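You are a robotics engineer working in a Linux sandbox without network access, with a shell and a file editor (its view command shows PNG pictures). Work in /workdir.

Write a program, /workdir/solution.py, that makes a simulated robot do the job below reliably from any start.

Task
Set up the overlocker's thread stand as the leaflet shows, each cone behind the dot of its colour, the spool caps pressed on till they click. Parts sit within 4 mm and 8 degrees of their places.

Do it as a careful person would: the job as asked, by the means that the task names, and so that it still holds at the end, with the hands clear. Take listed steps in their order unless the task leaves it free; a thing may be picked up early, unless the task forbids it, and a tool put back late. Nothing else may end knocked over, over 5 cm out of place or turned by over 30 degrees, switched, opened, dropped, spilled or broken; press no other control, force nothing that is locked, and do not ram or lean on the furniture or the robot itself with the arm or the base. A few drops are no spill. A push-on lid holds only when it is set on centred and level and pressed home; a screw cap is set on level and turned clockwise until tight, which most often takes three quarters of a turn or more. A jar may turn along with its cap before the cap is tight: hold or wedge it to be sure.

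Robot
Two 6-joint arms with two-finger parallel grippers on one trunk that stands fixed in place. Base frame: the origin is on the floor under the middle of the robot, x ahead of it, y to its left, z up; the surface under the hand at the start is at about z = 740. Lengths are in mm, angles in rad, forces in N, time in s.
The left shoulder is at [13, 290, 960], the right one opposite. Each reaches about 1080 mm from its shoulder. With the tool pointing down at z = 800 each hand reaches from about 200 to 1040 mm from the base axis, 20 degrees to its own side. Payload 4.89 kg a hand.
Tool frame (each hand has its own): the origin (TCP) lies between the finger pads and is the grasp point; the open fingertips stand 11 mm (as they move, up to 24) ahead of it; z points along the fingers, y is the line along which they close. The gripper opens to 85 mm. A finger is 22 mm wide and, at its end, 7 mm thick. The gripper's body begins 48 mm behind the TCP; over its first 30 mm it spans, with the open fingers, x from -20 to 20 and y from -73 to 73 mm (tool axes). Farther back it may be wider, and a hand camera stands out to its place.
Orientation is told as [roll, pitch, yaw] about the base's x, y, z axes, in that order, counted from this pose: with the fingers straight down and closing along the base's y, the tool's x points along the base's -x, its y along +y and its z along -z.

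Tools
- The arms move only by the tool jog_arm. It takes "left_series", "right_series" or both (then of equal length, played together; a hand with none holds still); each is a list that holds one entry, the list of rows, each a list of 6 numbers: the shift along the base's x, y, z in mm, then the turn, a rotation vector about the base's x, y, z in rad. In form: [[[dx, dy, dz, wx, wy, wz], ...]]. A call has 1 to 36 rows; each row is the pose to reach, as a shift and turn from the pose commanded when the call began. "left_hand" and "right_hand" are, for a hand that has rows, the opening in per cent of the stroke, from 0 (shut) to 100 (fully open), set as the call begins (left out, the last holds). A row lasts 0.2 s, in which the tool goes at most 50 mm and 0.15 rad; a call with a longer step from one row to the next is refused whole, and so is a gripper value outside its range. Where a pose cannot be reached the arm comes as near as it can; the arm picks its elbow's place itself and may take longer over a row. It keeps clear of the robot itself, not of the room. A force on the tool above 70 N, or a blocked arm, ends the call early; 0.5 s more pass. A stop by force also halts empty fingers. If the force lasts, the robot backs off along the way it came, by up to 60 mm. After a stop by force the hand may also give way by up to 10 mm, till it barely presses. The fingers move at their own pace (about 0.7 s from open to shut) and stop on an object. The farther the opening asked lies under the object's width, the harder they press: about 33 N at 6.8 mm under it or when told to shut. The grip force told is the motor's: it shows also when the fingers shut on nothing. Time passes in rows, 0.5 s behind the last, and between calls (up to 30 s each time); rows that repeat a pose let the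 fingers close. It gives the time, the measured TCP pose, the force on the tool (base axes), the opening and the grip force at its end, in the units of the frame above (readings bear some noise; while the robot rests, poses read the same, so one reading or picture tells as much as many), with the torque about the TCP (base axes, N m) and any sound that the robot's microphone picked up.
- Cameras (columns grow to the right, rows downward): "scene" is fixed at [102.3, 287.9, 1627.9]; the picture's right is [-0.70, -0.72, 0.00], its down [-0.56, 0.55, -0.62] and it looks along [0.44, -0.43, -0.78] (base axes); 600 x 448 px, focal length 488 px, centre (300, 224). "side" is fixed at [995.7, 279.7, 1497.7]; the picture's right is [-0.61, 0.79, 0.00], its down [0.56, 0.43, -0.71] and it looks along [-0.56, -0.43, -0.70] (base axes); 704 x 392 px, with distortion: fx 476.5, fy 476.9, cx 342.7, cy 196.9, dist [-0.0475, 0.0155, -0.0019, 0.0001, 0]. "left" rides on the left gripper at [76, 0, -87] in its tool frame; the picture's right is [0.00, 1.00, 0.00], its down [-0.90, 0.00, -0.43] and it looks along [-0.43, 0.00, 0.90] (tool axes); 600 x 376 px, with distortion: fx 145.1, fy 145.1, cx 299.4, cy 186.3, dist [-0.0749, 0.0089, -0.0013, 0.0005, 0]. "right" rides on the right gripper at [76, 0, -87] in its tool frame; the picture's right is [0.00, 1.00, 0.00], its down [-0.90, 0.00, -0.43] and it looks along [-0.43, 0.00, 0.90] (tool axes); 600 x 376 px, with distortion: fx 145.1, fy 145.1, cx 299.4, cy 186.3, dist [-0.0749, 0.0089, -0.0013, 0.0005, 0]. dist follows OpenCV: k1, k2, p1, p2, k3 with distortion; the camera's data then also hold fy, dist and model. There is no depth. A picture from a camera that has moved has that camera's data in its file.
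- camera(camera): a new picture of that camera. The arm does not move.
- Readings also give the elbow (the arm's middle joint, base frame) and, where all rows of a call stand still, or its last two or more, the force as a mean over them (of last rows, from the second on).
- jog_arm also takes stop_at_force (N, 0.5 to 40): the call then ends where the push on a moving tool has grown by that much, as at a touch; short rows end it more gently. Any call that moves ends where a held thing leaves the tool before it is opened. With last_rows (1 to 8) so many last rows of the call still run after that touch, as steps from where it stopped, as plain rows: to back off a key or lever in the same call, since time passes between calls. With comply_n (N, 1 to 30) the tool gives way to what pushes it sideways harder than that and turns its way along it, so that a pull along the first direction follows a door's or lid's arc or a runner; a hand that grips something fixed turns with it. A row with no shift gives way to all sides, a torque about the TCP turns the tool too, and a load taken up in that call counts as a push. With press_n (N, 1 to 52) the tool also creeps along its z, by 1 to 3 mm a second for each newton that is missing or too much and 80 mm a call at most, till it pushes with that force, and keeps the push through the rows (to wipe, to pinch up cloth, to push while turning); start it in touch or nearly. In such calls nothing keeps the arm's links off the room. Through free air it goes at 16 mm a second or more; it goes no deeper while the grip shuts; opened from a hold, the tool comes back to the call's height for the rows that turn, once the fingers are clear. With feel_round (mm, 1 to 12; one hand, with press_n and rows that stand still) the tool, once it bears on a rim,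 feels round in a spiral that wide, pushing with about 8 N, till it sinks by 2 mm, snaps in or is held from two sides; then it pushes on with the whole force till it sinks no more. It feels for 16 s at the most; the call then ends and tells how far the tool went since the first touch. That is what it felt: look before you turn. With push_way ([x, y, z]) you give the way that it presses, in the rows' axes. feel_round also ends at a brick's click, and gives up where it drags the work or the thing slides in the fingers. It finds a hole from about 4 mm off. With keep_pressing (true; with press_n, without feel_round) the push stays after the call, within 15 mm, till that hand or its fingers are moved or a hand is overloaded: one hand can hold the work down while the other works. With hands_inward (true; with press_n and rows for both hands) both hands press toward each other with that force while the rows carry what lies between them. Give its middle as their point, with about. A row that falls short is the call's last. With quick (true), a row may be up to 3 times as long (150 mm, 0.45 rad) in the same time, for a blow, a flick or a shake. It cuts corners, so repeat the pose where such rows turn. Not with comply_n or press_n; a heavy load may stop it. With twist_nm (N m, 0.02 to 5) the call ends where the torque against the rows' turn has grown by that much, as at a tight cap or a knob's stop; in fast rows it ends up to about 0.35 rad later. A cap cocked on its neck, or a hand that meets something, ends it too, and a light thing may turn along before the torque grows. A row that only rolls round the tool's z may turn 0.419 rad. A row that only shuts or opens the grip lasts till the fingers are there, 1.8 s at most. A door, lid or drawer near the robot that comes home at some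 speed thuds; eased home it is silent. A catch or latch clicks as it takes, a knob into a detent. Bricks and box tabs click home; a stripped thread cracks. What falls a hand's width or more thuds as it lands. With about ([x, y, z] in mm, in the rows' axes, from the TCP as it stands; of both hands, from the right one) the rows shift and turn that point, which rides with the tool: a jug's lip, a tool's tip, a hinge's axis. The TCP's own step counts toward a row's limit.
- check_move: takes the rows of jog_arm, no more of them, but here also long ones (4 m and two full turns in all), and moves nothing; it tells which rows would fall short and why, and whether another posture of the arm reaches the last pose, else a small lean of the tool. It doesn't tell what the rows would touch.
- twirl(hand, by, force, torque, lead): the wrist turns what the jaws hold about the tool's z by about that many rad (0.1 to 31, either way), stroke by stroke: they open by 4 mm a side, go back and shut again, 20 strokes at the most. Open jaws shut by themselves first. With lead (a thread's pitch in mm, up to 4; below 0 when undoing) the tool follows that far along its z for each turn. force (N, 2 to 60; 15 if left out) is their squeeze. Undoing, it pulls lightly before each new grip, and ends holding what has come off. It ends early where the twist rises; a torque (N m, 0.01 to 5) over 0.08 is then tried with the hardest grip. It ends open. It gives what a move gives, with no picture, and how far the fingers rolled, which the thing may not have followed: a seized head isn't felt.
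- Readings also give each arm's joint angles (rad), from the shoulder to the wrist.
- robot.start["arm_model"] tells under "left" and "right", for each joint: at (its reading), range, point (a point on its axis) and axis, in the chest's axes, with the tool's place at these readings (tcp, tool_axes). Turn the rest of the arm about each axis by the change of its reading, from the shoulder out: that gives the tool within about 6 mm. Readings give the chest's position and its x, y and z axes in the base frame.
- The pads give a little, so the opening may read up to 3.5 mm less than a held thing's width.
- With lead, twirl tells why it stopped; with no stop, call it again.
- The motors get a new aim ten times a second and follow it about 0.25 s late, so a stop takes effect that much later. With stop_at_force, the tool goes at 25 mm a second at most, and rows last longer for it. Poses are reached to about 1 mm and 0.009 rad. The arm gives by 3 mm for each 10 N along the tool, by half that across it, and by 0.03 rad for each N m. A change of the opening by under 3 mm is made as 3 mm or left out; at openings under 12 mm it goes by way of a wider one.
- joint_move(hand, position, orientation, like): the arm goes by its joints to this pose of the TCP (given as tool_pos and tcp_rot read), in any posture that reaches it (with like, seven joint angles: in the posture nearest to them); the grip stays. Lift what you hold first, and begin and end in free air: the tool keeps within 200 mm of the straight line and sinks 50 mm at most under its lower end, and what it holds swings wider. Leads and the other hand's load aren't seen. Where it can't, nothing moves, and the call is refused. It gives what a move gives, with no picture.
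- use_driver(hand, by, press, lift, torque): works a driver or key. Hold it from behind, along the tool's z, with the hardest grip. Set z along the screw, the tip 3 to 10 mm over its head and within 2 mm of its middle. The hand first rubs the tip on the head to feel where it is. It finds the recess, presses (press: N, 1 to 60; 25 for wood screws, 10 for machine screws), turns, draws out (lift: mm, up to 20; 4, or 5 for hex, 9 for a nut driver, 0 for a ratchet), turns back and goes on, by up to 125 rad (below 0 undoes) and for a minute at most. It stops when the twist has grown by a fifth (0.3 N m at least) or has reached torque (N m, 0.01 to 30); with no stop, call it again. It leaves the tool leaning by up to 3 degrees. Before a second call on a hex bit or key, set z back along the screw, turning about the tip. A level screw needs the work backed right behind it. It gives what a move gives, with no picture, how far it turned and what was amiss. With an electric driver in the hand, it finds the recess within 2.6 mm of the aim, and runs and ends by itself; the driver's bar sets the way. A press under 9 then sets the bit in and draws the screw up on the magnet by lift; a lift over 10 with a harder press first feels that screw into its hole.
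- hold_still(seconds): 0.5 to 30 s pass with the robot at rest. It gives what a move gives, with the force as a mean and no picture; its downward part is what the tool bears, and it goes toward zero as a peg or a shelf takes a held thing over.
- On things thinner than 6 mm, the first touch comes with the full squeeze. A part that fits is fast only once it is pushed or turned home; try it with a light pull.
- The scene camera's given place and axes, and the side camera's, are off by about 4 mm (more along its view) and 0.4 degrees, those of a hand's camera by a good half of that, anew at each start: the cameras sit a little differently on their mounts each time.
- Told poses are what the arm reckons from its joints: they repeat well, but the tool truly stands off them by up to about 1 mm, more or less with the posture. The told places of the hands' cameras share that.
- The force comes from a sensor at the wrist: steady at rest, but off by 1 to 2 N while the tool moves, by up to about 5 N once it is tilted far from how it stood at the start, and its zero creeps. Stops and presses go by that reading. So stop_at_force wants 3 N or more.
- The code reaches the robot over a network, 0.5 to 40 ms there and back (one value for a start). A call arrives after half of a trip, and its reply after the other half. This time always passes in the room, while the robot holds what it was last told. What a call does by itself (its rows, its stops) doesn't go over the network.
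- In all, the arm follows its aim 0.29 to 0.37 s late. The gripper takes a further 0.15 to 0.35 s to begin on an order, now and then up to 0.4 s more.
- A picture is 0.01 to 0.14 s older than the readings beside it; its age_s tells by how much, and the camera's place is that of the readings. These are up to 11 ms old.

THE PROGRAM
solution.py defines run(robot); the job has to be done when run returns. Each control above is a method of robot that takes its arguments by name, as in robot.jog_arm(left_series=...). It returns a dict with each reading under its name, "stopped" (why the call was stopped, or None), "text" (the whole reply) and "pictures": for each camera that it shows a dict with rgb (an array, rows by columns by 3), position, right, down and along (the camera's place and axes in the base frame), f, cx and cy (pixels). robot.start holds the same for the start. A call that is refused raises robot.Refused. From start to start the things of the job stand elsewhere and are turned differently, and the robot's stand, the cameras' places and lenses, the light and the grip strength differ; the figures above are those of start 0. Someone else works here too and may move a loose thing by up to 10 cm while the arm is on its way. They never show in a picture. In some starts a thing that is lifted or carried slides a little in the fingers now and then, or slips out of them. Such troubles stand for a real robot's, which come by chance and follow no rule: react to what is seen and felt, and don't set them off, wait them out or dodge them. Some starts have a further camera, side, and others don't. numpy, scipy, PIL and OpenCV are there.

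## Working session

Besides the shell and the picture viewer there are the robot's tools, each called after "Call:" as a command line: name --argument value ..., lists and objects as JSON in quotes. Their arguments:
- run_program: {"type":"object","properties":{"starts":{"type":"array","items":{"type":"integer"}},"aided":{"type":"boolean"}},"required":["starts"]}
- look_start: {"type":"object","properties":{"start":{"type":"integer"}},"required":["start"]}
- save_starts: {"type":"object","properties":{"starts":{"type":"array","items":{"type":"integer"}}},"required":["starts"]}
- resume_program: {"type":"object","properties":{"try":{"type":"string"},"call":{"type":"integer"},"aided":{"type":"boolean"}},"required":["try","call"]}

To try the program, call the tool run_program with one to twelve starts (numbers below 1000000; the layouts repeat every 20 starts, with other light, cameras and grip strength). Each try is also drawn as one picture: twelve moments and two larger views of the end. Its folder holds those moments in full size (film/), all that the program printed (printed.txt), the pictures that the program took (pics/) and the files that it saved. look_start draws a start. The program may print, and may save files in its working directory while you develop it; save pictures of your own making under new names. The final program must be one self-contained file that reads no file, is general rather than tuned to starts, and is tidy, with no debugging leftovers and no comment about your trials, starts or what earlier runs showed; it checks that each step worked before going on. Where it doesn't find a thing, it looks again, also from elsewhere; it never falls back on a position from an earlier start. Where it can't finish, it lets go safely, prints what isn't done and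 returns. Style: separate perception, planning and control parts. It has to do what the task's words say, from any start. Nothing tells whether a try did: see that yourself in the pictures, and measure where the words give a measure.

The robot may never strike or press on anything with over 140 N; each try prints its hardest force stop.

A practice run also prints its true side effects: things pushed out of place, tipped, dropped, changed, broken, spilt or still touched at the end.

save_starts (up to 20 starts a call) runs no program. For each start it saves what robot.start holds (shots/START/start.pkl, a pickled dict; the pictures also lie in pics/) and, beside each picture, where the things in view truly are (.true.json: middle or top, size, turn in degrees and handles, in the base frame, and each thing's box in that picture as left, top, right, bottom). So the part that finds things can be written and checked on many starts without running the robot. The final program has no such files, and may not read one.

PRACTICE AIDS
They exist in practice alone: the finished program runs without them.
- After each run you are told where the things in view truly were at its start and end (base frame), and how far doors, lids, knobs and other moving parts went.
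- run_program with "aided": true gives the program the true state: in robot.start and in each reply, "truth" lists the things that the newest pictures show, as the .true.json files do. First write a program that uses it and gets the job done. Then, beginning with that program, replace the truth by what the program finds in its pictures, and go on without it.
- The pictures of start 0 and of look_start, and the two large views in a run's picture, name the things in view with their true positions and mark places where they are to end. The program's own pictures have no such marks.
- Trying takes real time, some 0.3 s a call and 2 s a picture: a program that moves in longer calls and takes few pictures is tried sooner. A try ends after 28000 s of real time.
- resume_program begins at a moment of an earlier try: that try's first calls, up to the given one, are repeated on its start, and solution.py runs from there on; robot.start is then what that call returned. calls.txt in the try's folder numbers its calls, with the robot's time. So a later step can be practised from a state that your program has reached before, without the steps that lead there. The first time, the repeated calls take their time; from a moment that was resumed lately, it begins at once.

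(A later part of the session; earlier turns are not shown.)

```bash
cd /workdir; cat src/d_plan.py
```

```text
# ======================================================================================
# Planning
# ======================================================================================

MAX_TILT = 1.1      # of the tool from straight down
LAST_DROP = 2.5     # a part may be let go that high over the mat
HOVER = 20          # between a part and the top of what it goes on or in
CRAMPED = 320       # an arm is cramped with its wrist nearer than this to its upright axis


def cheapest_first(options):
    """The items of (cost, item) pairs in the order of their costs, without those of infinite cost."""
    return [item for cost, item in sorted(options, key=lambda option: option[0]) if cost < np.inf]


class Terrain:
    """The height of whatever stands on the table, as seen from above."""
    CELL = 2.0

    def __init__(self, scene, things, floor):
        self.corner = scene.home[:2] - [600, 900]
        self.floor, self.scene = floor, scene
        self.tops = np.zeros((550, 900), np.float32)
        if scene.mat:
            outline = np.int32(self._cells(scene.mat.skin()))[::-1].T
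            cv2.fillConvexPoly(self.tops, cv2.convexHull(outline), float(scene.level))
        for thing in things:
            points = thing.bulk()
            np.maximum.at(self.tops, self._cells(points), points[:, 2])
        self._widened = {}

    def _cells(self, points):
        cells = np.round((points[:, :2] - self.corner) / self.CELL).astype(int)
        return tuple(np.clip(cells, 0, np.array(self.tops.shape) - 1).T)

    def widened(self, margin):
        if margin not in self._widened:
            disc = cv2.getStructuringElement(cv2.MORPH_ELLIPSE, (2 * round(margin / self.CELL) + 1,) * 2)
            self._widened[margin] = cv2.dilate(self.tops, disc)
        return self._widened[margin]

    def depth(self, points, margin):
        """How far the points must rise to pass over everything within the margin round them."""
        return float((np.maximum(self.widened(margin)[self._cells(points)], self.floor) - points[:, 2]).max())

    def share_blocked(self, points, margin):
        return float((self.widened(margin)[self._cells(points)] > points[:, 2]).mean())

    def depth_in_leaflet(self, points):
        """The same for the space where the leaflet may stand."""
        behind = points[:, 0] - self.scene.leaflet_x
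        near = (behind > 0) & (np.abs(points[:, 1] - self.scene.home[1]) < 400)
        tops = self.scene.level + np.minimum(2.3 * behind[near], 265)
        return float((tops - points[near, 2]).max(initial=-1000))

    def clearing(self, points, margin):
        return max(self.depth(points, margin), self.depth_in_leaflet(points))


class Workspace:
    """Rules of thumb for where one arm moves with ease."""

    def __init__(self, root, side):
        self.root, self.side = np.array(root, float), side

    def bearing(self, pose):
        return float(np.arctan2(pose.p[1] - self.root[1], pose.p[0] - self.root[0]))

    def swing_and_yaw(self, pose):
        """The tool's lean and its yaw, the yaw counted so that the wrist never winds up."""
        swing = turn_between(-Z, pose.axis)
        yaw = Pose(R=swing.T @ pose.R @ DOWN).yaw
        return Pose().turn_to(Pose(R=swing)), self.bearing(pose) + wrap(yaw - self.bearing(pose))

    def wrist(self, pose):
        """The wrist's direction and distance from the arm's upright axis."""
        wrist = (pose.p - WRIST * pose.axis - self.root) * [1, 1, 0]
        return unit(wrist), np.linalg.norm(wrist)

    def joints(self, pose):
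        """The middles of the wrist's three joints, from the hand inward."""
        outward, radius = self.wrist(pose)
        across = turn((np.pi / 2 + self.side * np.arcsin(SIDESTEP / max(radius, SIDESTEP))) * Z) @ outward
        last = pose.p - WRIST * pose.axis
        middle = last - WRIST_LINK * unit(np.cross(across, -pose.axis))
        return np.array([last, middle, middle + SIDESTEP * self.side * across])

    def housings(self, pose):
        """Points on the undersides of the wrist's joints, which hang low when the tool is tilted."""
        return (self.joints(pose)[:, None] + JOINT_HOUSING).reshape(-1, 3)

    def strain(self, pose):
        """Zero where the arm is at ease, over 1 where it is stretched, cramped or wound too far."""
        reach = np.linalg.norm(self.joints(pose)[2] - self.root)
        wound = abs(self.swing_and_yaw(pose)[1] - self.bearing(pose))
        return max(0, (reach - 780) / 35, (CRAMPED - self.wrist(pose)[1]) / 70, (wound - 2.3) / 0.4)

    def lift_for(self, pose, body, terrain):
        """How far the pose must rise for the body's points and the wrist to clear the terrain."""
        return terrain.clearing(np.r_[pose.apply(body), self.housings(pose)], 9)

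    def between(self, start, end, step=25, turn_step=0.12):
        """Poses from the start to the end, both included, that cramp the arm no more than these two."""
        (swing0, yaw0), (swing1, yaw1) = self.swing_and_yaw(start), self.swing_and_yaw(end)
        turning = np.linalg.norm(swing1 - swing0) + abs(yaw1 - yaw0)
        count = int(max(np.linalg.norm(end.p - start.p) / step, turning / turn_step)) + 1
        least = min(CRAMPED, self.wrist(start)[1], self.wrist(end)[1])

        def pose_at(share):
            swing, yaw = swing0 + share * (swing1 - swing0), yaw0 + share * (yaw1 - yaw0)
            pose = Pose(start.p + share * (end.p - start.p), turn(swing) @ turn(yaw * Z) @ DOWN)
            outward, radius = self.wrist(pose)
            return pose.shifted(max(0, least - radius) * outward)

        return [pose_at(share) for share in np.linspace(0, 1, count + 1)]

    def route(self, start, end, body, terrain, laden):
        """A path that clears the terrain with the body's points; with a load, no higher than needed."""
        straight = self.between(start, end, 8, 0.045)
        gone = np.array([np.linalg.norm((pose.p - start.p)[:2]) for pose in straight])
        best, clearance = None, 18 if laden else 10     # a load may slide down in the fingers
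        for bow in (0, -45, 45, -90) if laden and gone[-1] > 150 else (0,):
            bows = bow * np.minimum(1, np.minimum(gone, gone[-1] - gone) / 90)
            poses = [pose.shifted(aside * X) for pose, aside in zip(straight, bows)]
            need = [pose.p[2] + clearance + self.lift_for(pose, body, terrain) for pose in poses]
            need = maximum_filter1d(need, 9)    # the arm cuts corners
            need = np.minimum(np.maximum.accumulate(need), np.maximum.accumulate(need[::-1])[::-1])
            heights = np.maximum(need, min(start.p[2], end.p[2]) if laden else [pose.p[2] for pose in poses])
            poses = [pose.at_height(z) for pose, z in zip(poses, heights)]
            cost = (heights.mean() + 0.2 * abs(bow) + 100 * max(map(self.strain, poses[::3]))
                    + max(0, terrain.scene.home[0] - 160 - min(pose.p[0] for pose in poses)))
            if best is None or cost < best[0]:
                best = cost, poses
        poses = best[1]
        return [poses[0], *poses[:-1:2 if laden else 3], poses[-1], poses[-1], end]

    def viewpoints(self, point, offset, yaw, tilt, terrain, gap):
        """Tool poses that have the point at that offset from the camera, nearest to the wish first."""
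        options = []
        for swerve, lean in itertools.product(wrap(all_round(12)), (0, -0.3, 0.3)):
            rotation = turn((yaw + swerve) * Z) @ turn(-(tilt + lean) * Y) @ DOWN
            pose = Pose(point - rotation @ (CAMERA + offset), rotation)
            lift = max(0, 12 + self.lift_for(pose, hand_skin(gap), terrain))
            pose = pose.shifted(lift * Z)
            if self.strain(pose) < 1:
                options.append((abs(swerve) + 3 * abs(lean) + lift / 60 + 2 * self.strain(pose), pose))
        return cheapest_first(options)


@dataclass(eq=False)
class Grip:
    """A way to hold a part: the tool's pose in the part's frame, but for a spin about its axis."""
    pose: Pose
    width: float
    opening: float
    lean: float = 0         # of the tool against the part's axis
    from_above: bool = False
    give: float = 3.5       # the jaws may shut that much farther than the width


def grips_for(shape, angle):
    """The grips square to the axis that may suit a part which is at that angle from upright."""
    rules = shape.handling
    for lean, side in itertools.product(np.pi / 16 * np.arange(-15, 17), rules.sides):
        rotation, spin = turn(-lean * Y) @ DOWN, Pose(R=turn(side * Z))
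        way, sin, cos = rotation[:, 2], np.sin(lean), np.cos(lean)
        if abs(lean) < MAX_TILT:
            beyond = 12 * abs(sin)
            if angle > 1:
                beyond = min(beyond, rules.width / 2 - 1.2 - 11 * cos)
            tips = np.array([np.sign(lean) * beyond, 0, rules.lowest + 11 * abs(sin)])
            yield Grip(spin * Pose(tips - fingertip_depth(rules.width) * way, rotation),
                       rules.width, rules.width + rules.spare, lean, from_above=True)
        elif shape is not GUIDE:
            for beyond, across in ((6, 0), (4, 0), (4, 3 * np.sign(lean))):
                tips = rules.waist * Z + min(beyond, rules.girth / 2 - 1.2) * way + across * np.cross(way, Y)
                yield Grip(spin * Pose(tips - fingertip_depth(rules.girth) * way, rotation),
                           rules.girth, rules.girth + 20, lean)


def eye_grips():
    """The grips on the thread guide's eyes, by which it can be turned over."""
    for eye, lean, spin in itertools.product(EYES, np.pi / 16 * np.arange(4, 20), (0, np.pi)):
        rotation = turn(-lean * Y) @ DOWN @ turn(spin * Z)
        pose = Pose(eye + (8 - fingertip_depth(EYE_WIDTH)) * rotation[:, 2], rotation)
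        yield Grip(pose, EYE_WIDTH, EYE_WIDTH + 16, lean)


def tip_clearance(shape, grip, angle):
    """How high the fingertips are over the ground when the part rests at that angle, leaning to the tool."""
    up = np.array([-np.sign(grip.lean) * np.sin(angle), 0, np.cos(angle)])
    corners = grip.pose.apply([(x, 0, fingertip_depth(grip.width)) for x in (-11, 11)])
    return (corners @ up).min() - (shape.skin @ up).min()


def turning_grips(shape, angle, end):
    """The grips that can turn a part from one angle against upright to another, the least tilted first."""
    options = []
    for grip in eye_grips() if shape is GUIDE and angle > 0.5 else grips_for(shape, angle):
        tilt = max(abs(angle - abs(grip.lean)) * (angle > 0.5), abs(end - abs(grip.lean)))
        if tilt < MAX_TILT and tip_clearance(shape, grip, end) > -LAST_DROP:
            if angle < 1 or tip_clearance(shape, grip, angle) > 0.8:
                options.append((tilt, grip))
    return cheapest_first(options)


def ends_for(shape, angle):
    """The angles at which a part that is now at that angle may be set down, the most useful first."""
    rules = shape.handling
    return (*rules.rights, *[rest for rest in rules.rests if rest < angle + 0.7])


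def goes_straight(part):
    """Whether the part's pose in the jaws would be sure enough to take it to its seat in one go."""
    return part.tilt < 0.1 or (part.shape in RODS and (part.tilt < 0.28 or abs(part.tilt - np.pi / 2) < 0.02))


def pinches_for(part):
    """Tool poses that have some stretch of the part between the pads, with its width and a cost."""
    shape, skin = part.shape, part.skin()
    sizes = shape.high - shape.low
    length, lengthwise = sizes.max(), part.pose.R[:, sizes.argmax() if sizes.max() > 60 else 2]
    stations = np.linspace(-1, 1, 9) * (length / 2 - 10) if length > 80 else (0, -5, 5, -10, 10)
    tilts = (0, -0.4, 0.4, -0.75, 0.75, -1.05, 1.05)
    for station, yaw, tilt in itertools.product(stations, all_round(24), tilts):
        rotation = turn(yaw * Z) @ turn(tilt * Y) @ DOWN
        frame = Pose(part.centre + station * (lengthwise if length > 80 else rotation[:, 0]), rotation)
        skew = np.arcsin(min(1, abs(lengthwise @ frame.R[:, 1])))
        skew = skew if length > 80 else min(skew, np.pi / 2 - skew)
        between = frame.local(skin)
        between = between[np.abs(between[:, 0]) < 12]
        if len(between) == 0 or (length > 60 and skew > 0.2):
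            continue
        (_, left, near), (_, right, far) = between.min(0), between.max(0)
        width = round(right - left)
        cost = 2 * abs(tilt) + 4 * abs(station) / length + width / 25 + 3 * skew
        for short in (0, 5, 10) if width < 73 else ():
            tips = (near + far) / 2 + min(8, (far - near) / 2) - short
            yield frame * Pose((0, (left + right) / 2, tips - fingertip_depth(width))), width, cost + short


@dataclass
class Plan:
    """Where a part is picked and where it is let go, as tool poses in the part's frame."""
    grip: Grip
    pick: Pose
    place: Pose
    spot: Pose = None   # where it is set down on the mat, if it does not go to its seat


class Planner:
    """Chooses grips for one part that the arm reaches and that keep the hand clear of everything."""

    def __init__(self, scene, workspace, reaches, part):
        self.scene, self.workspace, self.reaches = scene, workspace, reaches
        self.part, self.shape, self.angle = part, part.shape, part.tilt
        others = scene.things(but=part)
        self.elsewhere = Terrain(scene, others, scene.table)
        # What the part rests on is no higher than its underside, however that was measured.
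        underside = part.skin()[:, 2].min()
        self.around = Terrain(scene, others, min(scene.table, underside))
        self.around.tops[np.abs(self.around.tops - underside) < 3] = underside
        self.lift = max(60, 25 + self.around.depth(part.bulk(), 9))     # till it is over its neighbours
        self._picks = {}

    def cost(self, tool, grip, terrain, rise):
        """How awkward the tool's pose is; infinite if it will not do."""
        tilt, roll = angle_between(tool.axis, -Z), abs(tool.R[2, 1])
        if tilt > MAX_TILT or roll > 0.45:
            return np.inf
        strain = max(self.workspace.strain(tool), self.workspace.strain(tool.shifted(rise * Z)))
        skin = tool.apply(np.r_[hand_skin(grip.width), hand_skin(grip.opening)])
        wrist = self.workspace.housings(tool)
        if strain >= 1 or terrain.depth(skin, 2) >= 0 or terrain.clearing(wrist, 9) > 0:
            return np.inf
        crowding = sum(terrain.depth(skin, margin) > 0 for margin in (4, 8, 14))
        wish = -self.workspace.side * np.pi / 2 + wrap(2 * self.scene.base.pose.yaw) / 2
        swerve = abs(wrap(self.workspace.swing_and_yaw(tool)[1] - wish))
        near_leaflet = max(0, terrain.depth_in_leaflet(skin)) / 15
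        return 2 * tilt + 6 * roll + crowding + 2 * strain + swerve + near_leaflet

    def holds(self, pose, grip, terrain, rise=60):
        """The ways to hold the part in that pose with that grip, the best first."""
        holds = [Pose(R=turn(spin * Z)) * grip.pose for spin in all_round(self.shape.handling.symmetry)]
        return cheapest_first((self.cost(pose * hold, grip, terrain, rise), hold) for hold in holds)

    def reachable(self, pose, holds, rise=60):
        return next((hold for hold in holds[:4] if self.reaches(pose * hold, rise)), None)

    def is_untried(self, hold):
        tool = self.part.pose * hold
        return all(np.linalg.norm(tool.turn_to(tried)) + np.linalg.norm(tool.p - tried.p) / 40 > 0.45
                   for tried in self.part.tries if tried)

    def pick(self, grip):
        """The best way to take hold of the part with that grip, or None."""
        if grip not in self._picks:
            holds = filter(self.is_untried, self.holds(self.part.pose, grip, self.around, self.lift))
            self._picks[grip] = self.reachable(self.part.pose, list(holds), self.lift)
        return self._picks[grip]

    def to_seat(self, seat, rise):
        """A plan that takes the part to its seat in one go, or None."""
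        if not goes_straight(self.part):
            return None
        grips = [grip for grip in turning_grips(self.shape, self.angle, 0) if grip.from_above]
        unturned = grips[:5] if self.shape is MAST else []  # it goes in as it stood in the rack, if it can
        for grip, leeway in (*zip(unturned, itertools.repeat(0.8)), *zip(grips, itertools.repeat(np.inf))):
            holds = self.holds(seat, grip, self.elsewhere, rise)
            pick = holds and self.pick(grip)
            if pick:
                picking = self.part.pose * pick
                holds = [hold for hold in holds if np.linalg.norm(picking.turn_to(seat * hold)) < leeway]
                if place := self.reachable(seat, holds, rise):
                    return Plan(grip, pick, place)
        return None

    def to_mat(self, near):
        """A plan that sets the part down on a free spot, as nearly upright as may be, or None."""
        rules = self.shape.handling
        for end in ends_for(self.shape, self.angle):
            for grip in turning_grips(self.shape, self.angle, end):
                landing = self.pick(grip) and self.landing(grip, end, near)
                if landing:
                    return Plan(grip, self.pick(grip), *landing)
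        rests = sorted((*rules.rights[:1], *rules.rests), key=lambda rest: abs(rest - self.angle))
        for grip in self.pinches()[:12]:
            if self.reaches(self.part.pose * grip.pose, self.lift):
                for end in (*rests[:2], self.angle):
                    landing = self.landing(grip, end, near)
                    if landing:
                        return Plan(grip, grip.pose, *landing)
        return None

    def pinches(self):
        """Makeshift grips for a part that is hemmed in, the best first."""
        part, options = self.part, []
        for tool, width, cost in pinches_for(part):
            for spare in (14, 7, 4):
                opening = width + spare
                hand = np.r_[hand_skin(width), hand_skin(opening)]
                lift = max(0, 1 + self.around.depth(tool.apply(hand), 2))
                raised = tool.shifted(lift * Z)
                if lift < 8 and self.pads_cover(raised, width) and self.passes_part(raised, opening):
                    grip = Grip(part.pose.inverse() * raised, width, opening, give=0.6 * width)
                    options.append((cost + lift / 3 + self.cost(raised, grip, self.around, self.lift), grip))
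                    break
        return [grip for grip in cheapest_first(options) if self.is_untried(grip.pose)]

    def pads_cover(self, tool, width):
        """Whether the pads reach as far as where the part is that wide."""
        x, y, z = tool.local(self.part.skin()).T
        covered = (np.abs(x) < 11) & (z < fingertip_depth(width) - 1)
        return covered.any() and np.ptp(y[covered]) > 0.94 * width

    def passes_part(self, tool, opening):
        """Whether the open hand comes down to that pose without touching the part."""
        trail = tool.apply(hand_skin(opening)) + np.arange(0, 60, 3)[:, None, None] * Z
        return not self.shape.contains(self.part.pose.local(trail)).any()

    def slide(self, way):
        """How far the part should slide that way to lie freest, and what share of it that frees."""
        shape, terrain = self.shape, self.around
        inset = (shape.skin[::3] - shape.middle) * (1 - 6 / (shape.high - shape.low))
        core = self.part.pose.apply(shape.middle + inset)
        gains = {0: 0}
        for length in range(30, 220, 10):
            moved = core + length * way
            off_table = np.any(np.abs(self.scene.mat.pose.local(moved.mean(0))[:2]) > (190, 420))
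            if off_table or terrain.share_blocked(moved, 0) > terrain.share_blocked(core, 0) + 0.03:
                break
            gains[length] = terrain.share_blocked(core, 22) - terrain.share_blocked(moved, 22)
        return max(gains.items(), key=lambda item: min(item[1], 0.7))

    def shove(self):
        """Where the shut fingers start to push the part into the open, and by what shift; or None."""
        skin, fist, options = self.part.skin(), Grip(Pose(), 0, 0), []
        for heading in self.scene.base.pose.yaw + all_round(16):
            way, across = turn(heading * Z)[:, :2].T
            length, gain = self.slide(way)
            if gain < 0.05:
                continue
            rear = skin[skin @ way < (skin @ way).min() + 3].mean(0)
            for aside, side, tilt in itertools.product((0, -10, 10), (-1, 1), (0, -0.4, 0.4)):
                rotation = turn((heading + side * np.pi / 2) * Z) @ turn(tilt * Y) @ DOWN
                tips = rear - 18 * way + aside * across
                tips[2] = skin[:, 2].min() + 2.5 + 11 * abs(np.sin(tilt))
                tool = Pose(tips - fingertip_depth(0) * rotation[:, 2], rotation)
                cost = max(self.cost(tool.shifted(gone * way), fist, self.around, 60)
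                           for gone in range(0, length + 11, 10))
                if cost < np.inf and self.passes_part(tool, 0):
                    cost += length / 50 + abs(aside) / 10 - 8 * gain
                    options.append((cost, (tool, (length + 9) * way)))
        return next(((tool, shift) for tool, shift in cheapest_first(options)[:12]
                     if self.reaches(tool, 60) and self.reaches(tool.shifted(shift), 60)), None)

    def landing(self, grip, angle, near):
        """A hold and a pose in which the part can be set down on a free piece of the mat, or None."""
        shape, terrain = self.shape, self.elsewhere
        grid = itertools.product(range(-110, 111, 20), range(-350, 351, 20), [0])
        spots = self.scene.mat.pose.apply(list(grid))
        spots[:, 2] = self.scene.level

        def awkwardness(spot):
            crowding = sum(terrain.depth(spot[None] + Z, margin) > 0 for margin in (30, 40, 56, 76))
            strain = self.workspace.strain(Pose(spot + 60 * Z, DOWN))
            return 150 * crowding + np.linalg.norm(spot - near) + 300 * strain

        onward = [other for end in (0, *ends_for(shape, angle)) if end < angle - 0.7
                  for other in turning_grips(shape, angle, end)]
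        tried = []
        for spot in sorted(spots, key=awkwardness):
            if len(tried) == 10 or any(np.linalg.norm(spot - other) < 35 for other in tried):
                continue
            tried.append(spot)
            for yaw in np.pi * (shape is not GUIDE) + np.array(sorted(wrap(all_round(8)), key=abs)):
                pose = resting(shape, angle, yaw, spot[2]).shifted(spot * [1, 1, 0])
                skin = pose.apply(shape.skin)
                if terrain.depth(skin + Z, 10) > 0 or self.scene.ground(skin).min() < spot[2] - 4:
                    continue
                if angle > 1 and not any(self.holds(pose, other, terrain) for other in onward):
                    continue
                hold = self.reachable(pose, self.holds(pose.shifted(LAST_DROP * Z), grip, terrain))
                if hold:
                    return hold, pose
        return None
```

```bash
cd /workdir; sed -n 1,330p src/f_job.py
```

```text
# ======================================================================================
# Job
# ======================================================================================

ATTEMPTS = 14       # at one step
OVER_CONES, OVER_ALL = 66, 155  # heights above the mat
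SETBACKS = (Mishap, ValueError, LookupError)    # the latter two: a fit to a picture broke down
TOUCH = 6           # the force that counts as a touch
# Where a part is tried, across and along the jaws, if it does not go in where it is aimed.
TAPS = ([(0, 0)],
        [(0, 0), (1.6, 0), (-1.6, 0), (0.8, 1.4), (-0.8, -1.4), (-0.8, 1.4), (0.8, -1.4)],
        [(3.2, 0), (-3.2, 0), (2.4, 1.4), (-2.4, -1.4), (2.4, -1.4), (-2.4, 1.4), (0, 2.8), (0, -2.8)],
        [(0, 0), (4.8, 0), (-4.8, 0), (4, 1.4), (-4, -1.4), (4, -1.4), (-4, 1.4), (6.4, 0), (-6.4, 0)])


@dataclass(eq=False)
class Step:
    """One part's way onto the stand."""
    shape: Shape
    seat: Pose              # on the base
    entry: float            # how far it slides in or on
    needs: object = None    # the step whose part it goes on
    done: bool = False

    def __str__(self):
        return f"{self.shape.name} at {self.seat.p[1]:+.0f} mm along the base"


def steps_for(scene, dots):
    """The leaflet's steps, each row in an order that seldom lifts one part over another."""
    def from_right(step):
        return (scene.base.pose * step.seat).p[1]

    def from_left(step):
        return -from_right(step)

    def nearest_first(step):
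        parts = [part for part in scene.loose if part.shape is step.shape]
        return min(map(scene.base.distance, parts), default=np.inf)

    foot = BASE_HEIGHT - HOLE_DEPTH
    top = foot + SPINDLE.height
    layers = [([SPINDLE] * 4, foot, HOLE_DEPTH, from_right),
              ([HOLDER] * 4, BASE_HEIGHT, top - BASE_HEIGHT, from_left),
              ([CONES[dot] for dot in dots], BASE_HEIGHT + 4, top - BASE_HEIGHT - 4, nearest_first),
              ([CAP] * 4, top - 14, 14, from_left)]
    steps, below = [], [None] * 4
    for shapes, height, entry, order in layers:
        below = [Step(shape, Pose((SPINDLE_X, y, height)), entry, needs)
                 for shape, y, needs in zip(shapes, SLOTS, below)]
        steps += sorted(below, key=order)
    mast = Step(MAST, Pose((MAST_X, 0, foot)), HOLE_DEPTH)
    return [*steps, mast, Step(GUIDE, Pose((MAST_X, 0, foot + MAST.height - 16)), 16, mast)]


class Job:
    def __init__(self, robot):
        self.left, self.right = Arm(robot, "left"), Arm(robot, "right")
        self.arm = None     # the one at work; the other is parked
        self.scene = None
        self.steps = []
        self.missing = {}   # for each shape that has gone astray, where it was last

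    # ---- Getting about ----

    def over_all(self):
        """The height above the mat that clears whatever may stand there, seen or not."""
        return OVER_ALL + BASE_HEIGHT * all(thing.shape is not MAST for thing in self.scene.things())

    def travel(self, pose, opening=None, floor=None):
        """Goes to the pose; the empty hand passes over the floor's height, a load only over what is there."""
        arm, scene = self.arm, self.scene
        floor = self.over_all() if floor is None else floor
        if arm.load:
            floor = 0 if len(scene.loose) + len(scene.fitted) + 1 >= len(self.steps) else OVER_CONES
        terrain = Terrain(scene, scene.things(), scene.level + floor)
        arm.move(arm.workspace.route(arm.pose, pose, arm.body(opening), terrain, bool(arm.load)), opening)

    def look_at(self, point, distance, yaw=None, tilt=0, opening=None, aside=0, floor=None):
        arm, scene = self.arm, self.scene
        floor = floor or self.over_all()
        yaw = -arm.side * np.pi / 2 if yaw is None else yaw
        hanging = max(0, arm.load.skin()[:, 2].max() - 20) if arm.load else 0
        terrain = Terrain(scene, scene.things(), scene.level + floor + hanging)
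        poses = arm.workspace.viewpoints(np.array(point), distance * Z - aside * X, yaw, tilt, terrain,
                                         round(opening or arm.gap))
        pose = next((pose for pose in poses[:8] if arm.reaches(pose)), None)
        if pose is None:
            raise OutOfReach("no viewpoint is in reach")
        self.travel(pose, opening)
        return arm.look()

    def park(self):
        if self.arm:
            x, y, z = self.scene.home
            self.travel(Pose((np.clip(x - 50, 420, 550), y + 430 * self.arm.side, z + 300), DOWN))
            self.arm = None

    def use(self, arm):
        if arm is not self.arm:
            self.park()
            self.arm = arm

    def arms_for(self, point):
        """Both arms, the better suited first."""
        aside = point[1] - self.scene.base.pose.p[1]
        in_reach_of_both = abs(aside) < 60 and point[0] > 380
        if self.arm and (in_reach_of_both or np.linalg.norm((point - self.arm.pose.p)[:2]) < 120):
            left_first = self.arm is self.left
        else:
            left_first = aside > -60 if point[0] > 380 else point[1] > 0
        return (self.left, self.right) if left_first else (self.right, self.left)

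    # ---- Getting to know the table ----

    def look_for_base(self):
        for x, y in ((520, 0), (740, 0), (380, 0), (620, 200), (620, -200)):
            views = []
            for arm in (self.left, self.right) if y >= 0 else (self.right, self.left):
                lookout = Pose((x, y + 280 * arm.side, TABLE_LEVEL + 320), DOWN)
                arm.move([arm.pose.at_height(lookout.p[2]), lookout], 85)
                views.append(arm.look())
            found = [base for view in views if (base := find_base(view, (x + 40, y), (320, 400)))]
            if found:
                return max(found, key=lambda base: base.score)
        raise Mishap("the base was not found")

    def survey(self, arm):
        """Pictures of that arm's side of the table."""
        self.use(arm)
        x, y, z = self.scene.home
        return [self.look_at((x + ahead, y + aside * arm.side, z), 300, 0, opening=85)
                for ahead, aside in ((-120, 340), (20, 280), (-110, 120))]

    def calibrate_camera(self, arm):
        """Finds how the camera really sits, from views all round the base; gives the base and its dots."""
        self.use(arm)
        across = -arm.side * np.pi / 2
        for last_round in (False, False, True):
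            top = self.scene.base.pose.apply(BASE_HEIGHT * Z)
            floor = OVER_CONES if self.scene.rack else OVER_ALL
            views = [self.look_at(top, distance, yaw, tilt, floor=floor) for distance, yaw, tilt in (
                (270, -across, 0), (240, 0, 0.5), (240, across, 0.5), (190, across, 0))]
            base, mount = calibrate(self.scene.base, views)
            # One poor view means that the base was pushed meanwhile or, if it stays so, glare.
            if min(rate(base, [view])[0] for view in views) > 0.55 or (last_round and base.plausible):
                self.scene.base, arm.mount = base, mount
                return base, read_dots(base, views)
            with contextlib.suppress(Mishap):
                self.relocate_base()
        raise Mishap(f"the {arm.name} camera could not be calibrated")

    def relocate_base(self):
        for ahead in (0, -80, 60):
            view = self.look_at(self.scene.base.pose.p + ahead * X, 300, 0)
            if self.scene.find_pushed_base([view]):
                return
        raise Mishap("the base was not found again")

    def get_to_know_table(self):
        scene = self.scene = Scene(self.look_for_base())
        self.use(self.left)
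        views = {arm: self.survey(arm) for arm in (self.right, self.left)}
        if not scene.find_rack(views[self.left]):
            scene.find_rack(views[self.right])
        base, dots = max(map(self.calibrate_camera, views), key=lambda reading: reading[0].score)
        scene.level = base.pose.p[2]
        scene.base.pose = scene.base.pose.at_height(scene.level)
        for arm in views:
            for view in views[arm]:
                view.camera = view.told * arm.mount
        scene.take_stock(views[self.right] + views[self.left])
        self.steps = steps_for(scene, dots)

    def open_seats(self, shape):
        """The seats that a part of that shape could have fallen into."""
        def alike(other):
            return other is shape or (other in CONES.values() and shape in CONES.values())
        return [self.scene.base.pose * step.seat for step in self.steps
                if alike(step.shape) and not step.done and (not step.needs or step.needs.done)]

    def sweeps(self, near):
        """Pictures of the table round that point, then of both its sides, each with the area they show."""
        x, y, z = self.scene.home
        near = np.array([np.clip(near[0], x - 200, x + 110), near[1], z])
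        first, second = self.arms_for(near)
        self.use(first)
        yield [self.look_at(near + shift, 250, 0, opening=85) for shift in (
            (20, 70 * first.side, 0), (40, -70 * first.side, 0), (-80, 0, 0))], near[:2], (170, 220)
        for arm in (first, second):
            yield self.survey(arm), (x - 20, y + 310 * arm.side), (300, 370)

    def hunt(self, shape, near):
        """Yields matches for a part that has gone missing near the point, the likeliest first."""
        scene, doubtful = self.scene, []
        for views, middle, reach in self.sweeps(near):
            if not scene.follow_base(views):
                scene.find_pushed_base(views)
            if shape in RODS:
                scene.find_pushed_rack(views)
            found = scene.find_strays(shape, views, middle, reach, self.open_seats(shape))
            yield from (part for part in found[:2] if part.plausible)
            doubtful += [part for part in found if not part.plausible]
        yield from best_first(doubtful)[:3]

    # ---- Picking ----

    def locate(self, shape):
        """A part of that shape; whatever has gone astray is sought first."""
        scene = self.scene
        while self.missing:
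            part = self.seek(*self.missing.popitem())
            if part and part.shape is shape:
                return part
        parts = [thing for thing in scene.loose if thing.shape is shape]
        part = min(parts, default=None,     # a fallen one goes first, else the farthest
                   key=lambda part: (len(part.tries), part.pose.axis[2] > 0.8, -part.distance(scene.base)))
        part = part or self.seek(shape, scene.base.pose.p)
        if part is None:
            raise DeadEnd(f"no {shape.name} was found")
        return part

    def seek(self, shape, near):
        """Finds one more part of that shape and notes it in the scene; None if there is none."""
        for match in self.hunt(shape, near):
            part = self.examine(match)
            if part:
                part.pose = foot_toward(part, near).pose if shape is MAST else part.pose
                self.scene.loose.append(part)
                return part
            self.scene.phantoms.append(match)
        return None

    def views_round(self, match):
        """Close pictures of the match from several sides, as far as the arms get there."""
        views = []
        self.scene.loose.append(match)      # the hand keeps clear of it meanwhile
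        try:
            for arm in self.arms_for(match.centre):
                self.use(arm)
                for yaw, tilt in ((0, 0.6), (-np.pi / 2, 0.6), (-np.pi / 2, 0)):
                    with contextlib.suppress(Mishap):
                        views.append(self.look_at(match.centre, 170, yaw * arm.side, tilt, 60, 0, OVER_CONES))
                if len(views) > 1:
                    break
        finally:
            self.scene.loose.remove(match)
        return views

    def examine(self, match):
        """Looks at a match from several sides; gives the part if it is real."""
        views = self.views_round(match)
        part = views and self.scene.examine(match, views, self.open_seats(match.shape))
        return Thing(part.shape, part.pose, part.score, (), tuple(views)) if part and part.plausible else None

    def is_seated(self, part, step):
        seat = self.scene.base.pose * step.seat
        turned = 0 if part.shape is not GUIDE else abs(wrap(part.pose.yaw - seat.yaw))
        return np.linalg.norm(part.pose.p - seat.p) < 3.5 and max(turned, part.tilt) < 0.1

    def measure(self, part, views, slack):
        """Updates the part's pose from the views, unless the newest shows that it has gone."""
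        if part.views and part.shape in RODS and abs(part.pose.axis[2]) > 0.95:
            return True     # a standing rod shows less well from above than it did from the sides
        others = self.scene.things(but=part)
        seen = refine(part, views[-1:], (slack, slack, 0.7, 0.02, 0.02, 0.05), others)
        if seen.score < (0.17 if part.shape in FAINT else 0.25) or seen.distance(part) > 2 * slack:
            return False
        if part.shape is SPINDLE and part.pose.axis[2] > 0.99:
            views = views[:1]   # the nearer views show it end-on, and less exactly
        settled = max((self.scene.settle(start, [*part.views, *views], others, self.open_seats(part.shape))
                       for start in (part, seen)), key=lambda fit: fit.score)
        unspun = turn_between(part.pose.axis, settled.pose.axis) @ part.pose.R
        part.pose = Pose(settled.pose.p, unspun) if part.shape.round else settled.pose
        part.score = settled.score
        return part.plausible

    def forget(self, part):
        """Notes that the part is not where, or not how, it was thought to be."""
        self.scene.loose.remove(part)
        self.missing[part.shape] = part.centre

    def doubt(self, part, patience):
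        """After more than so many failed grips, the part is doubted and sought anew."""
        part.views = ()
        if len(part.tries) > patience:
            self.forget(part)
            self.scene.phantoms.append(part)

    def confirm(self, part, views, slack):
        if not self.measure(part, views, slack):
            self.forget(part)
            raise Mishap(f"the {part.shape.name} is no longer there")

    def close_in(self, part):
        """Measures the part from close above, a standing mast from a little aside; gives that view."""
        rules, tall = part.shape.handling, part.shape.height * abs(part.pose.axis[2])
        yaw, aside = (0, 40) if tall > 120 else (None, 0)
        view = self.look_at(part.centre, 150 + tall / 2, yaw, 0, rules.width + rules.spare, aside, OVER_CONES)
        self.confirm(part, [view], 4)
        return view

    def prepare(self, part, step=None, near=None):
        """Closes in with an arm that can take the part to the step's seat or, failing that, to the mat.

        Gives the plan and the close view, or twice None.
        """
        first, second = self.arms_for(part.centre)
        turns = [(first, True), (second, True)]
        if step and goes_straight(part):
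            turns = [(first, False), (second, True), (first, True)]
        for arm, mat_will_do in turns:
            self.use(arm)
            with contextlib.suppress(OutOfReach):
                view = self.close_in(part)
                part.pose = facing_down(part, self.scene.base.pose)
                planner = Planner(self.scene, arm.workspace, arm.reaches, part)
                plan = step and planner.to_seat(self.scene.base.pose * step.seat, step.entry + HOVER + 10)
                if not plan and mat_will_do:
                    plan = planner.to_mat(part.centre if near is None else near)
                if plan:
                    return plan, view
        return None, None

    def pick(self, part, plan, view):
        arm, grip = self.arm, plan.grip
        part.tries += (part.pose * plan.pick,)
        tips = (part.pose * plan.pick).apply(fingertip_depth(grip.opening) * Z)
```

```bash
cd /workdir; sed -n 330,630p src/f_job.py; cat dev/rv.py
```

```text
        tips = (part.pose * plan.pick).apply(fingertip_depth(grip.opening) * Z)
        reach = part.skin()[:, 2].max() if part.shape is not GUIDE else part.centre[2] + 10
        hover = max(40, reach - tips[2] + 20)
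        self.travel((part.pose * plan.pick).shifted(hover * Z), grip.opening, floor=0)
        views = [view, arm.look()]
        self.confirm(part, views, 1.5)
        target = part.pose * plan.pick
        if np.linalg.norm(arm.pose.turn_to(target)) > 0.2:
            self.forget(part)
            raise Mishap(f"the {part.shape.name} lies otherwise than it seemed")
        arm.aim(target.shifted(hover * Z), tolerance=0.7)
        if arm.lower(arm.pose.p[2] - target.p[2], TOUCH):
            if arm.pose.p[2] > target.p[2] + 4:
                self.doubt(part, 3)
                raise Mishap(f"the fingers met something over the {part.shape.name}")
            arm.rise(2)
        self.confirm(part, [*views, arm.look()], 1.5)
        before = arm.pose.inverse() * part.pose
        if not -grip.give < arm.shut() - grip.width < 2:
            self.doubt(part, 1)
            raise Mishap(f"the jaws shut to {arm.gap:.0f} mm on the {part.shape.name}")
        self.scene.loose.remove(part)
        arm.load, arm.width = Thing(part.shape, squared(before, plan.pick.inverse())), arm.gap
        way = part.pose.axis if part.shape in RODS and part.pose.axis[2] > 0.96 else Z
        arm.move([arm.pose.shifted(self.way_out(part) * way)], step=12)

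    def way_out(self, part):
        """How far straight up the part must go to be free of whatever it stands in or on."""
        terrain = Terrain(self.scene, self.scene.things(), self.scene.level)
        return max(0, terrain.depth(part.bulk(), 2)) + 15

    # ---- Placing ----

    def distrust_hold(self):
        """Takes the load to hang lower than it was thought to; gives the mishap to raise."""
        arm = self.arm
        arm.load.pose = arm.pose.inverse() * arm.held().pose.shifted(-HOVER * Z)
        return Mishap(f"the {arm.load.shape.name} has shifted in the fingers")

    def hover_over(self, step, plan, picked):
        """Carries the load over its seat and measures both; gives the part's pose when seated."""
        arm, scene, confirmed = self.arm, self.scene, False
        for _ in range(4):
            spin = plan.place * plan.pick.inverse()
            tool = scene.base.pose * step.seat * spin * arm.load.pose.inverse()
            self.travel(tool.shifted((step.entry + HOVER) * Z))
            view = arm.look()
            if abs(arm.gap - arm.width) > 1.5:
                raise self.distrust_hold()
            seen = measure_load(view, Thing(step.shape, arm.pose * picked), scene.things())
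            arm.load = Thing(step.shape, arm.pose.inverse() * seen.pose, seen.score)
            if scene.follow_base([view], seen) or confirmed:
                return scene.base.pose * step.seat * spin
            before = scene.base.centre
            self.relocate_base()
            confirmed = np.linalg.norm(scene.base.centre - before) < 2
        raise Mishap("the base does not stay put")

    def insert(self, step, plan):
        """Lowers the load into its seat, feeling round for it if need be."""
        arm, picked = self.arm, self.arm.load.pose
        for taps in TAPS:
            seated = self.hover_over(step, plan, picked)
            tool, in_air = seated * arm.load.pose.inverse(), arm.force
            along = unit(tool.R[:, 1] * [1, 1, 0])
            for a, b in taps:
                offset = a * np.cross(along, Z) + b * along
                arm.aim(tool.shifted(offset + (step.entry + 10) * Z), arm.load.pose.p)
                if np.linalg.norm(arm.force - in_air) > TOUCH and not arm.load.plausible:
                    raise self.distrust_hold()
                if self.slide_home(step, seated.p[2]):
                    return
                arm.rise(max(5, seated.p[2] + step.entry + 10 - arm.held().pose.p[2]))
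        raise DeadEnd(f"the {step.shape.name} does not go into its seat")

    def slide_home(self, step, level):
        """Lowers the load, and presses a cap; tells whether it went in or on."""
        arm = self.arm

        def short():
            return arm.held().pose.p[2] - level

        if not arm.lower(short() + 10, TOUCH):
            raise self.distrust_hold()
        if short() > step.entry - 7:
            return False
        if step.shape is CAP:
            for force in (25, 35):
                if not arm.snapped:
                    arm.lower(force * 0.7, force, step=1)
            return arm.snapped
        if short() > 4:
            arm.lower(short() + 6, 2 * TOUCH, step=3)
        return True

    def let_go(self, opening, top):
        """Opens the jaws and lifts them over that height."""
        arm = self.arm
        arm.open(opening)
        arm.rise(max(20, top + 45 - arm.pose.p[2]))

    def set_down(self, hold, spot, opening):
        arm = self.arm
        tool = spot * hold
        sag = max(0, spot.apply(arm.load.shape.skin)[:, 2].min() - tool.apply(arm.load.skin())[:, 2].min())
        self.travel(tool.shifted((25 + sag) * Z))
        arm.lower(35 + sag, TOUCH / 2, step=3)
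        part = arm.held()
        self.let_go(opening, part.skin()[:, 2].max())
        if part.shape in RODS:
            settled = part if part.tilt > 1.5 else None     # a steeper one topples
        else:
            settled = self.examine(part)                    # it may have tipped over
        if settled:
            self.scene.loose.append(settled)
        else:
            self.missing[part.shape] = part.centre

    def check_seated(self, step, felt_seated):
        """Whether the part shows in its seat: from above if it also felt so, or else from several sides."""
        part, others = Thing(step.shape, self.scene.base.pose * step.seat), self.scene.things()
        seen = refine(part, [self.arm.look()], (1, 1, 1.5, 0.01, 0.01, 0.02), others)
        if felt_seated and seen.score > SURE and self.is_seated(seen, step):
            return True
        views = self.views_round(part)
        seen = views and refine(part, views, PERCHED, others)
        return bool(seen) and seen.score > PLAUSIBLE and self.is_seated(seen, step)

    # ---- The steps ----

    def make_room(self, part):
        """Frees a part that no grip suits: a twin goes first, a neighbour is taken away, or it is pushed."""
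        part.tries += (None,)
        if any(other.shape is part.shape and not other.tries for other in self.scene.loose):
            return
        for other in self.in_the_way(part):
            away = part.centre + 200 * unit((other.centre - part.centre) * [1, 1, 0])
            plan, view = self.prepare(other, near=away)
            if plan:
                part.views = ()     # it may have leant on that neighbour
                self.pick(other, plan, view)
                self.set_down(plan.place, plan.spot, plan.grip.opening)
                return
        self.shove(part)

    def in_the_way(self, part):
        """The part's loose neighbours, the nearest first, if it could be gripped without them."""
        neighbours = [other for other in self.scene.loose if other is not part and part.gap_to(other) < 90
                      and not (other.shape in RODS and other.pose.axis[2] > 0.95)]
        cleared = copy.copy(self.scene)
        cleared.loose = [thing for thing in self.scene.loose if thing not in neighbours]
        if neighbours and any(Planner(cleared, arm.workspace, lambda *_: True, part).to_mat(part.centre)
                              for arm in (self.left, self.right)):
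            return sorted(neighbours, key=part.gap_to)
        return []

    def shove(self, part):
        """Pushes the part into the open with shut fingers."""
        for arm in self.arms_for(part.centre):
            self.use(arm)
            plan = Planner(self.scene, arm.workspace, arm.reaches, part).shove()
            if plan:
                start, shift = plan
                hover = np.ptp(part.skin()[:, 2]) + 25
                self.travel(start.shifted(hover * Z), 0, floor=0)
                arm.aim(start.shifted(hover * Z), tolerance=0.7)
                self.forget(part)
                if arm.lower(hover, TOUCH):
                    arm.rise(2)
                arm.feel(shift, TOUCH)
                arm.move([arm.pose.shifted(-5 * unit(shift))])
                arm.rise(hover)
                self.missing[part.shape] = arm.pose.p
                return
        self.forget(part)
        raise DeadEnd(f"no grip suits the {part.shape.name}")

    def attempt(self, step):
        """Takes a part to its seat, or at least a stage toward that; tells whether it is seated."""
        scene = self.scene
        part = self.locate(step.shape)
        if self.is_seated(part, step) and step.shape is not CAP:
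            scene.loose.remove(part)
            return True
        plan, view = self.prepare(part, step)
        if plan is None:
            self.make_room(part)
            return False
        arm = self.arm
        self.pick(part, plan, view)
        if plan.spot:
            self.set_down(plan.place, plan.spot, plan.grip.opening)
            return False
        arm.snapped = False
        try:
            self.insert(step, plan)
        except Dropped:
            if not (arm.snapped and step.shape is CAP):
                raise
        except Mishap:
            self.put_aside(plan)
            raise
        seat = scene.base.pose * step.seat
        felt_seated = arm.load and abs(arm.held().pose.p[2] - seat.p[2]) < 5
        self.let_go(plan.grip.opening, seat.p[2] + max(step.shape.height, step.entry))
        if arm.snapped if step.shape is CAP else self.check_seated(step, felt_seated):
            return True
        self.missing[step.shape] = seat.p
        raise Mishap(f"the {step.shape.name} does not show in its seat")

    def put_aside(self, plan):
        """Sets the load down on the mat: upright or, if it is a rod, as flat as its grip allows."""
        arm = self.arm
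        arm.rise(self.way_out(arm.held()))
        planner = Planner(self.scene, arm.workspace, arm.reaches, arm.held())
        for angle in arm.load.shape.handling.rights or (np.pi / 2, 1.25, 1, 0.75):
            if landing := planner.landing(plan.grip, angle, arm.pose.p):
                self.set_down(*landing, plan.grip.opening)
                return

    def free_hand(self):
        """Lowers what the hand still holds till it touches, lets go and lifts the hand."""
        arm = self.arm
        if arm is None:
            return
        if arm.load:
            arm.lower(170, TOUCH)
        arm.open(min(85, arm.gap + 22) if arm.gap > 5 else 45)
        arm.rise(max(10, self.scene.level + 150 - arm.pose.p[2]))

    def recover(self, mishap):
        """Notes what has gone astray and frees the hand."""
        arm = self.arm
        if isinstance(mishap, Dropped):
            self.missing[mishap.shape] = arm.pose.p
        elif arm and arm.load:
            self.missing[arm.load.shape] = arm.pose.p
        for _ in range(2):
            with contextlib.suppress(Mishap):
                return self.free_hand()

    def carry_out(self, step):
        dead_ends = 0
        for _ in range(ATTEMPTS):
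            try:
                if self.attempt(step):
                    step.done = True
                    self.scene.fitted.append((step.shape, step.seat))
                    return
            except SETBACKS as mishap:
                print(f"{step}: {mishap}")
                self.recover(mishap)
                dead_ends += isinstance(mishap, DeadEnd)
                if dead_ends == 3:
                    return

    def run(self):
        try:
            self.get_to_know_table()
        except SETBACKS as mishap:
            print(f"Not done: the whole stand, because {mishap}")
            return
        # Each step gets a second chance before the guide comes over the cones.
        for step in (*self.steps[:-2] * 2, *self.steps[-2:] * 2):
            if not step.done and (step.needs is None or step.needs.done):
                self.carry_out(step)
        with contextlib.suppress(Mishap):
            self.park()
        for step in self.steps:
            if not step.done:
                print(f"Not done: {step}")


def facing_down(part, base):
    """The part's pose, spun so that its x points downward or, if it is round and upright, as the base's."""
    axis = part.pose.axis
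    if not part.shape.round and (part.shape is GUIDE or axis[2] > 0.9):
        return part.pose
    wish = base.R[:, 0] if abs(axis[2]) > 0.995 else -Z
    x = unit(wish - (wish @ axis) * axis)
    return Pose(part.pose.p, np.c_[x, np.cross(axis, x), axis])


def foot_toward(rod, point):
    """A fallen rod with two like ends, taken to have toppled away from the point."""
    nearer = np.linalg.norm((rod.top - point)[:2]) < np.linalg.norm((rod.pose.p - point)[:2])
    return end_for_end(rod) if rod.pose.axis[2] < -0.5 or (rod.pose.axis[2] < 0.5 and nearer) else rod


def squared(measured, planned):
    """A part's pose in the tool frame once the pads have centred and aligned it."""
    pads = 12 * Z
    error = measured * planned.inverse()
    pitch = turn(Pose().turn_to(error) * Y)
    return Pose((error.apply(pads) - pitch @ pads) * [1, 0, 1], pitch) * planned


def run(robot):
    Job(robot).run()
"""helpers to replay dev-hook data: L=load(run); v=view(L[i]); T=things(L[i])"""
import pickle,glob,os,time,sys
for f in sorted(glob.glob('/workdir/src/[a-f]_*.py')): exec(compile(open(f).read(),f,'exec'))
np.set_printoptions(precision=1,suppress=True,linewidth=220)
SH={s.name:s for s in [BASE,RACK,SPINDLE,HOLDER,CAP,MAST,GUIDE,*CONES.values()]}
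def load(run):
    L=pickle.load(open(f'/workdir/runs/{run}/data.pkl','rb'))
    for l in L:
        if l['pic']['rgb'].ndim<3: l['pic']['rgb']=cv2.imdecode(l['pic']['rgb'],1)
    return L
def view(l,mount=None):
    v=View(l['pic'],Pose(*l['pose']),l['gap'],mount or Pose(*l['mount'])); v.rgb=l['pic']['rgb']; return v
def things(l): return [Thing(SH[n],Pose(p,R)) for n,p,R in l['things']]
def truth(l,name): return [t for t in l['truth'] or [] if t['name']==name]
def draw(v,things,crop=(0,0,600,376),z=1,label=''):
    x0,y0,x1,y1=crop
    im=cv2.resize((255*(v.rgb[y0:y1,x0:x1,::-1]/255)**.7).astype(np.uint8),None,fx=z,fy=z,interpolation=cv2.INTER_CUBIC)
    f=lambda uv: ((uv-[x0,y0]+.5)*z-.5)
    for t in things:
        P,N=v.outline(t,[o for o in things if o is not t])
        for q in f(v.project(P)):
            if np.abs(q).max()<5000: cv2.circle(im,(int(round(q[0])),int(round(q[1]))),1 if z>1.5 else 0,(0,255,0),-1)
    cv2.putText(im,str(label),(3,14),0,0.5,(255,0,255),1)
    return im
def sheet(ims,cols,out='a.png'):
    ims=list(ims)
    while len(ims)%cols: ims.append(ims[0]*0)
    cv2.imwrite('/workdir/pics/'+out,np.vstack([np.hstack(ims[k:k+cols]) for k in range(0,len(ims),cols)]))
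def show(run,idx,crop=(150,40,450,280),z=2,cols=3,over=True):
    L=load(run) if isinstance(run,str) else run
    sheet([draw(view(L[i]),things(L[i]) if over else [],crop,z,i) for i in idx],cols)
def fmt(x):
    if x is None: return 'None'
    return '%s@%s ax%s s%.2f'%(x.shape.name,x.centre,np.round(x.pose.axis*100).astype(int),x.score)
def ortho(v,x0,x1,y0,y1,z,res=1.0):
    xs=np.arange(x0,x1,res); ys=np.arange(y0,y1,res)
    P=np.stack(np.meshgrid(xs,ys,[z],indexing='ij'),-1)[:,:,0]
    im=sample(np.ascontiguousarray(v.rgb[:,:,::-1]),v.project(P)); im=(255*(im/255.)**.7).astype(np.uint8)
    for x in range(int(np.ceil(x0/100))*100,int(x1),100): im[int((x-x0)/res),::5]=(255,0,255); cv2.putText(im,str(x),(0,int((x-x0)/res)),0,.35,(0,0,255))
    for y in range(int(np.ceil(y0/100))*100,int(y1),100): im[::5,int((y-y0)/res)]=(255,0,255); cv2.putText(im,str(y),(int((y-y0)/res),10),0,.35,(0,0,255))
    return im
def pics(run,t0,t1): return [int(l.split()[2]) for l in open(f'/workdir/runs/{run}/log.txt') if ' pic ' in l and t0<=float(l.split()[0])<=t1]
def scene_of(run,l,but=None):
    T=things(l); sc=Scene(T[0]); k=[t.shape for t in T].index(RACK)
    sc.fitted=[(t.shape,T[0].pose.inverse()*t.pose) for t in T[1:k]]; sc.rack=T[k]; sc.loose=T[k+1:]
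    m=[x for x in open(f'/workdir/runs/{run}/log.txt') if 'stock mat@' in x]
    m=m[-1].split('[')[1].split(']')[0].split() if m else sc.rack.pose.p[:2]+[-100,-275]
    sc.mat=Thing(MAT,Pose((float(m[0]),float(m[1]),sc.level-9))); sc.leaflet_x=sc.mat.pose.p[0]+180
    return sc
TN={'base':'thread stand base','mast':'square mast'}
def err(x,l):
    n=x.shape.name; n=TN.get(n,'overlocker cone' if n.endswith(' cone') else n)
    T=[t for ll in l for t in truth(ll,n)]
    if not T: return ''
    c=x.pose.apply([-19,0,10]) if x.shape is GUIDE else x.centre
    t=min(T,key=lambda t:np.linalg.norm(c-t['centre'])); return ' err%s t%s'%(c-t['centre'],t['tilt'])
```

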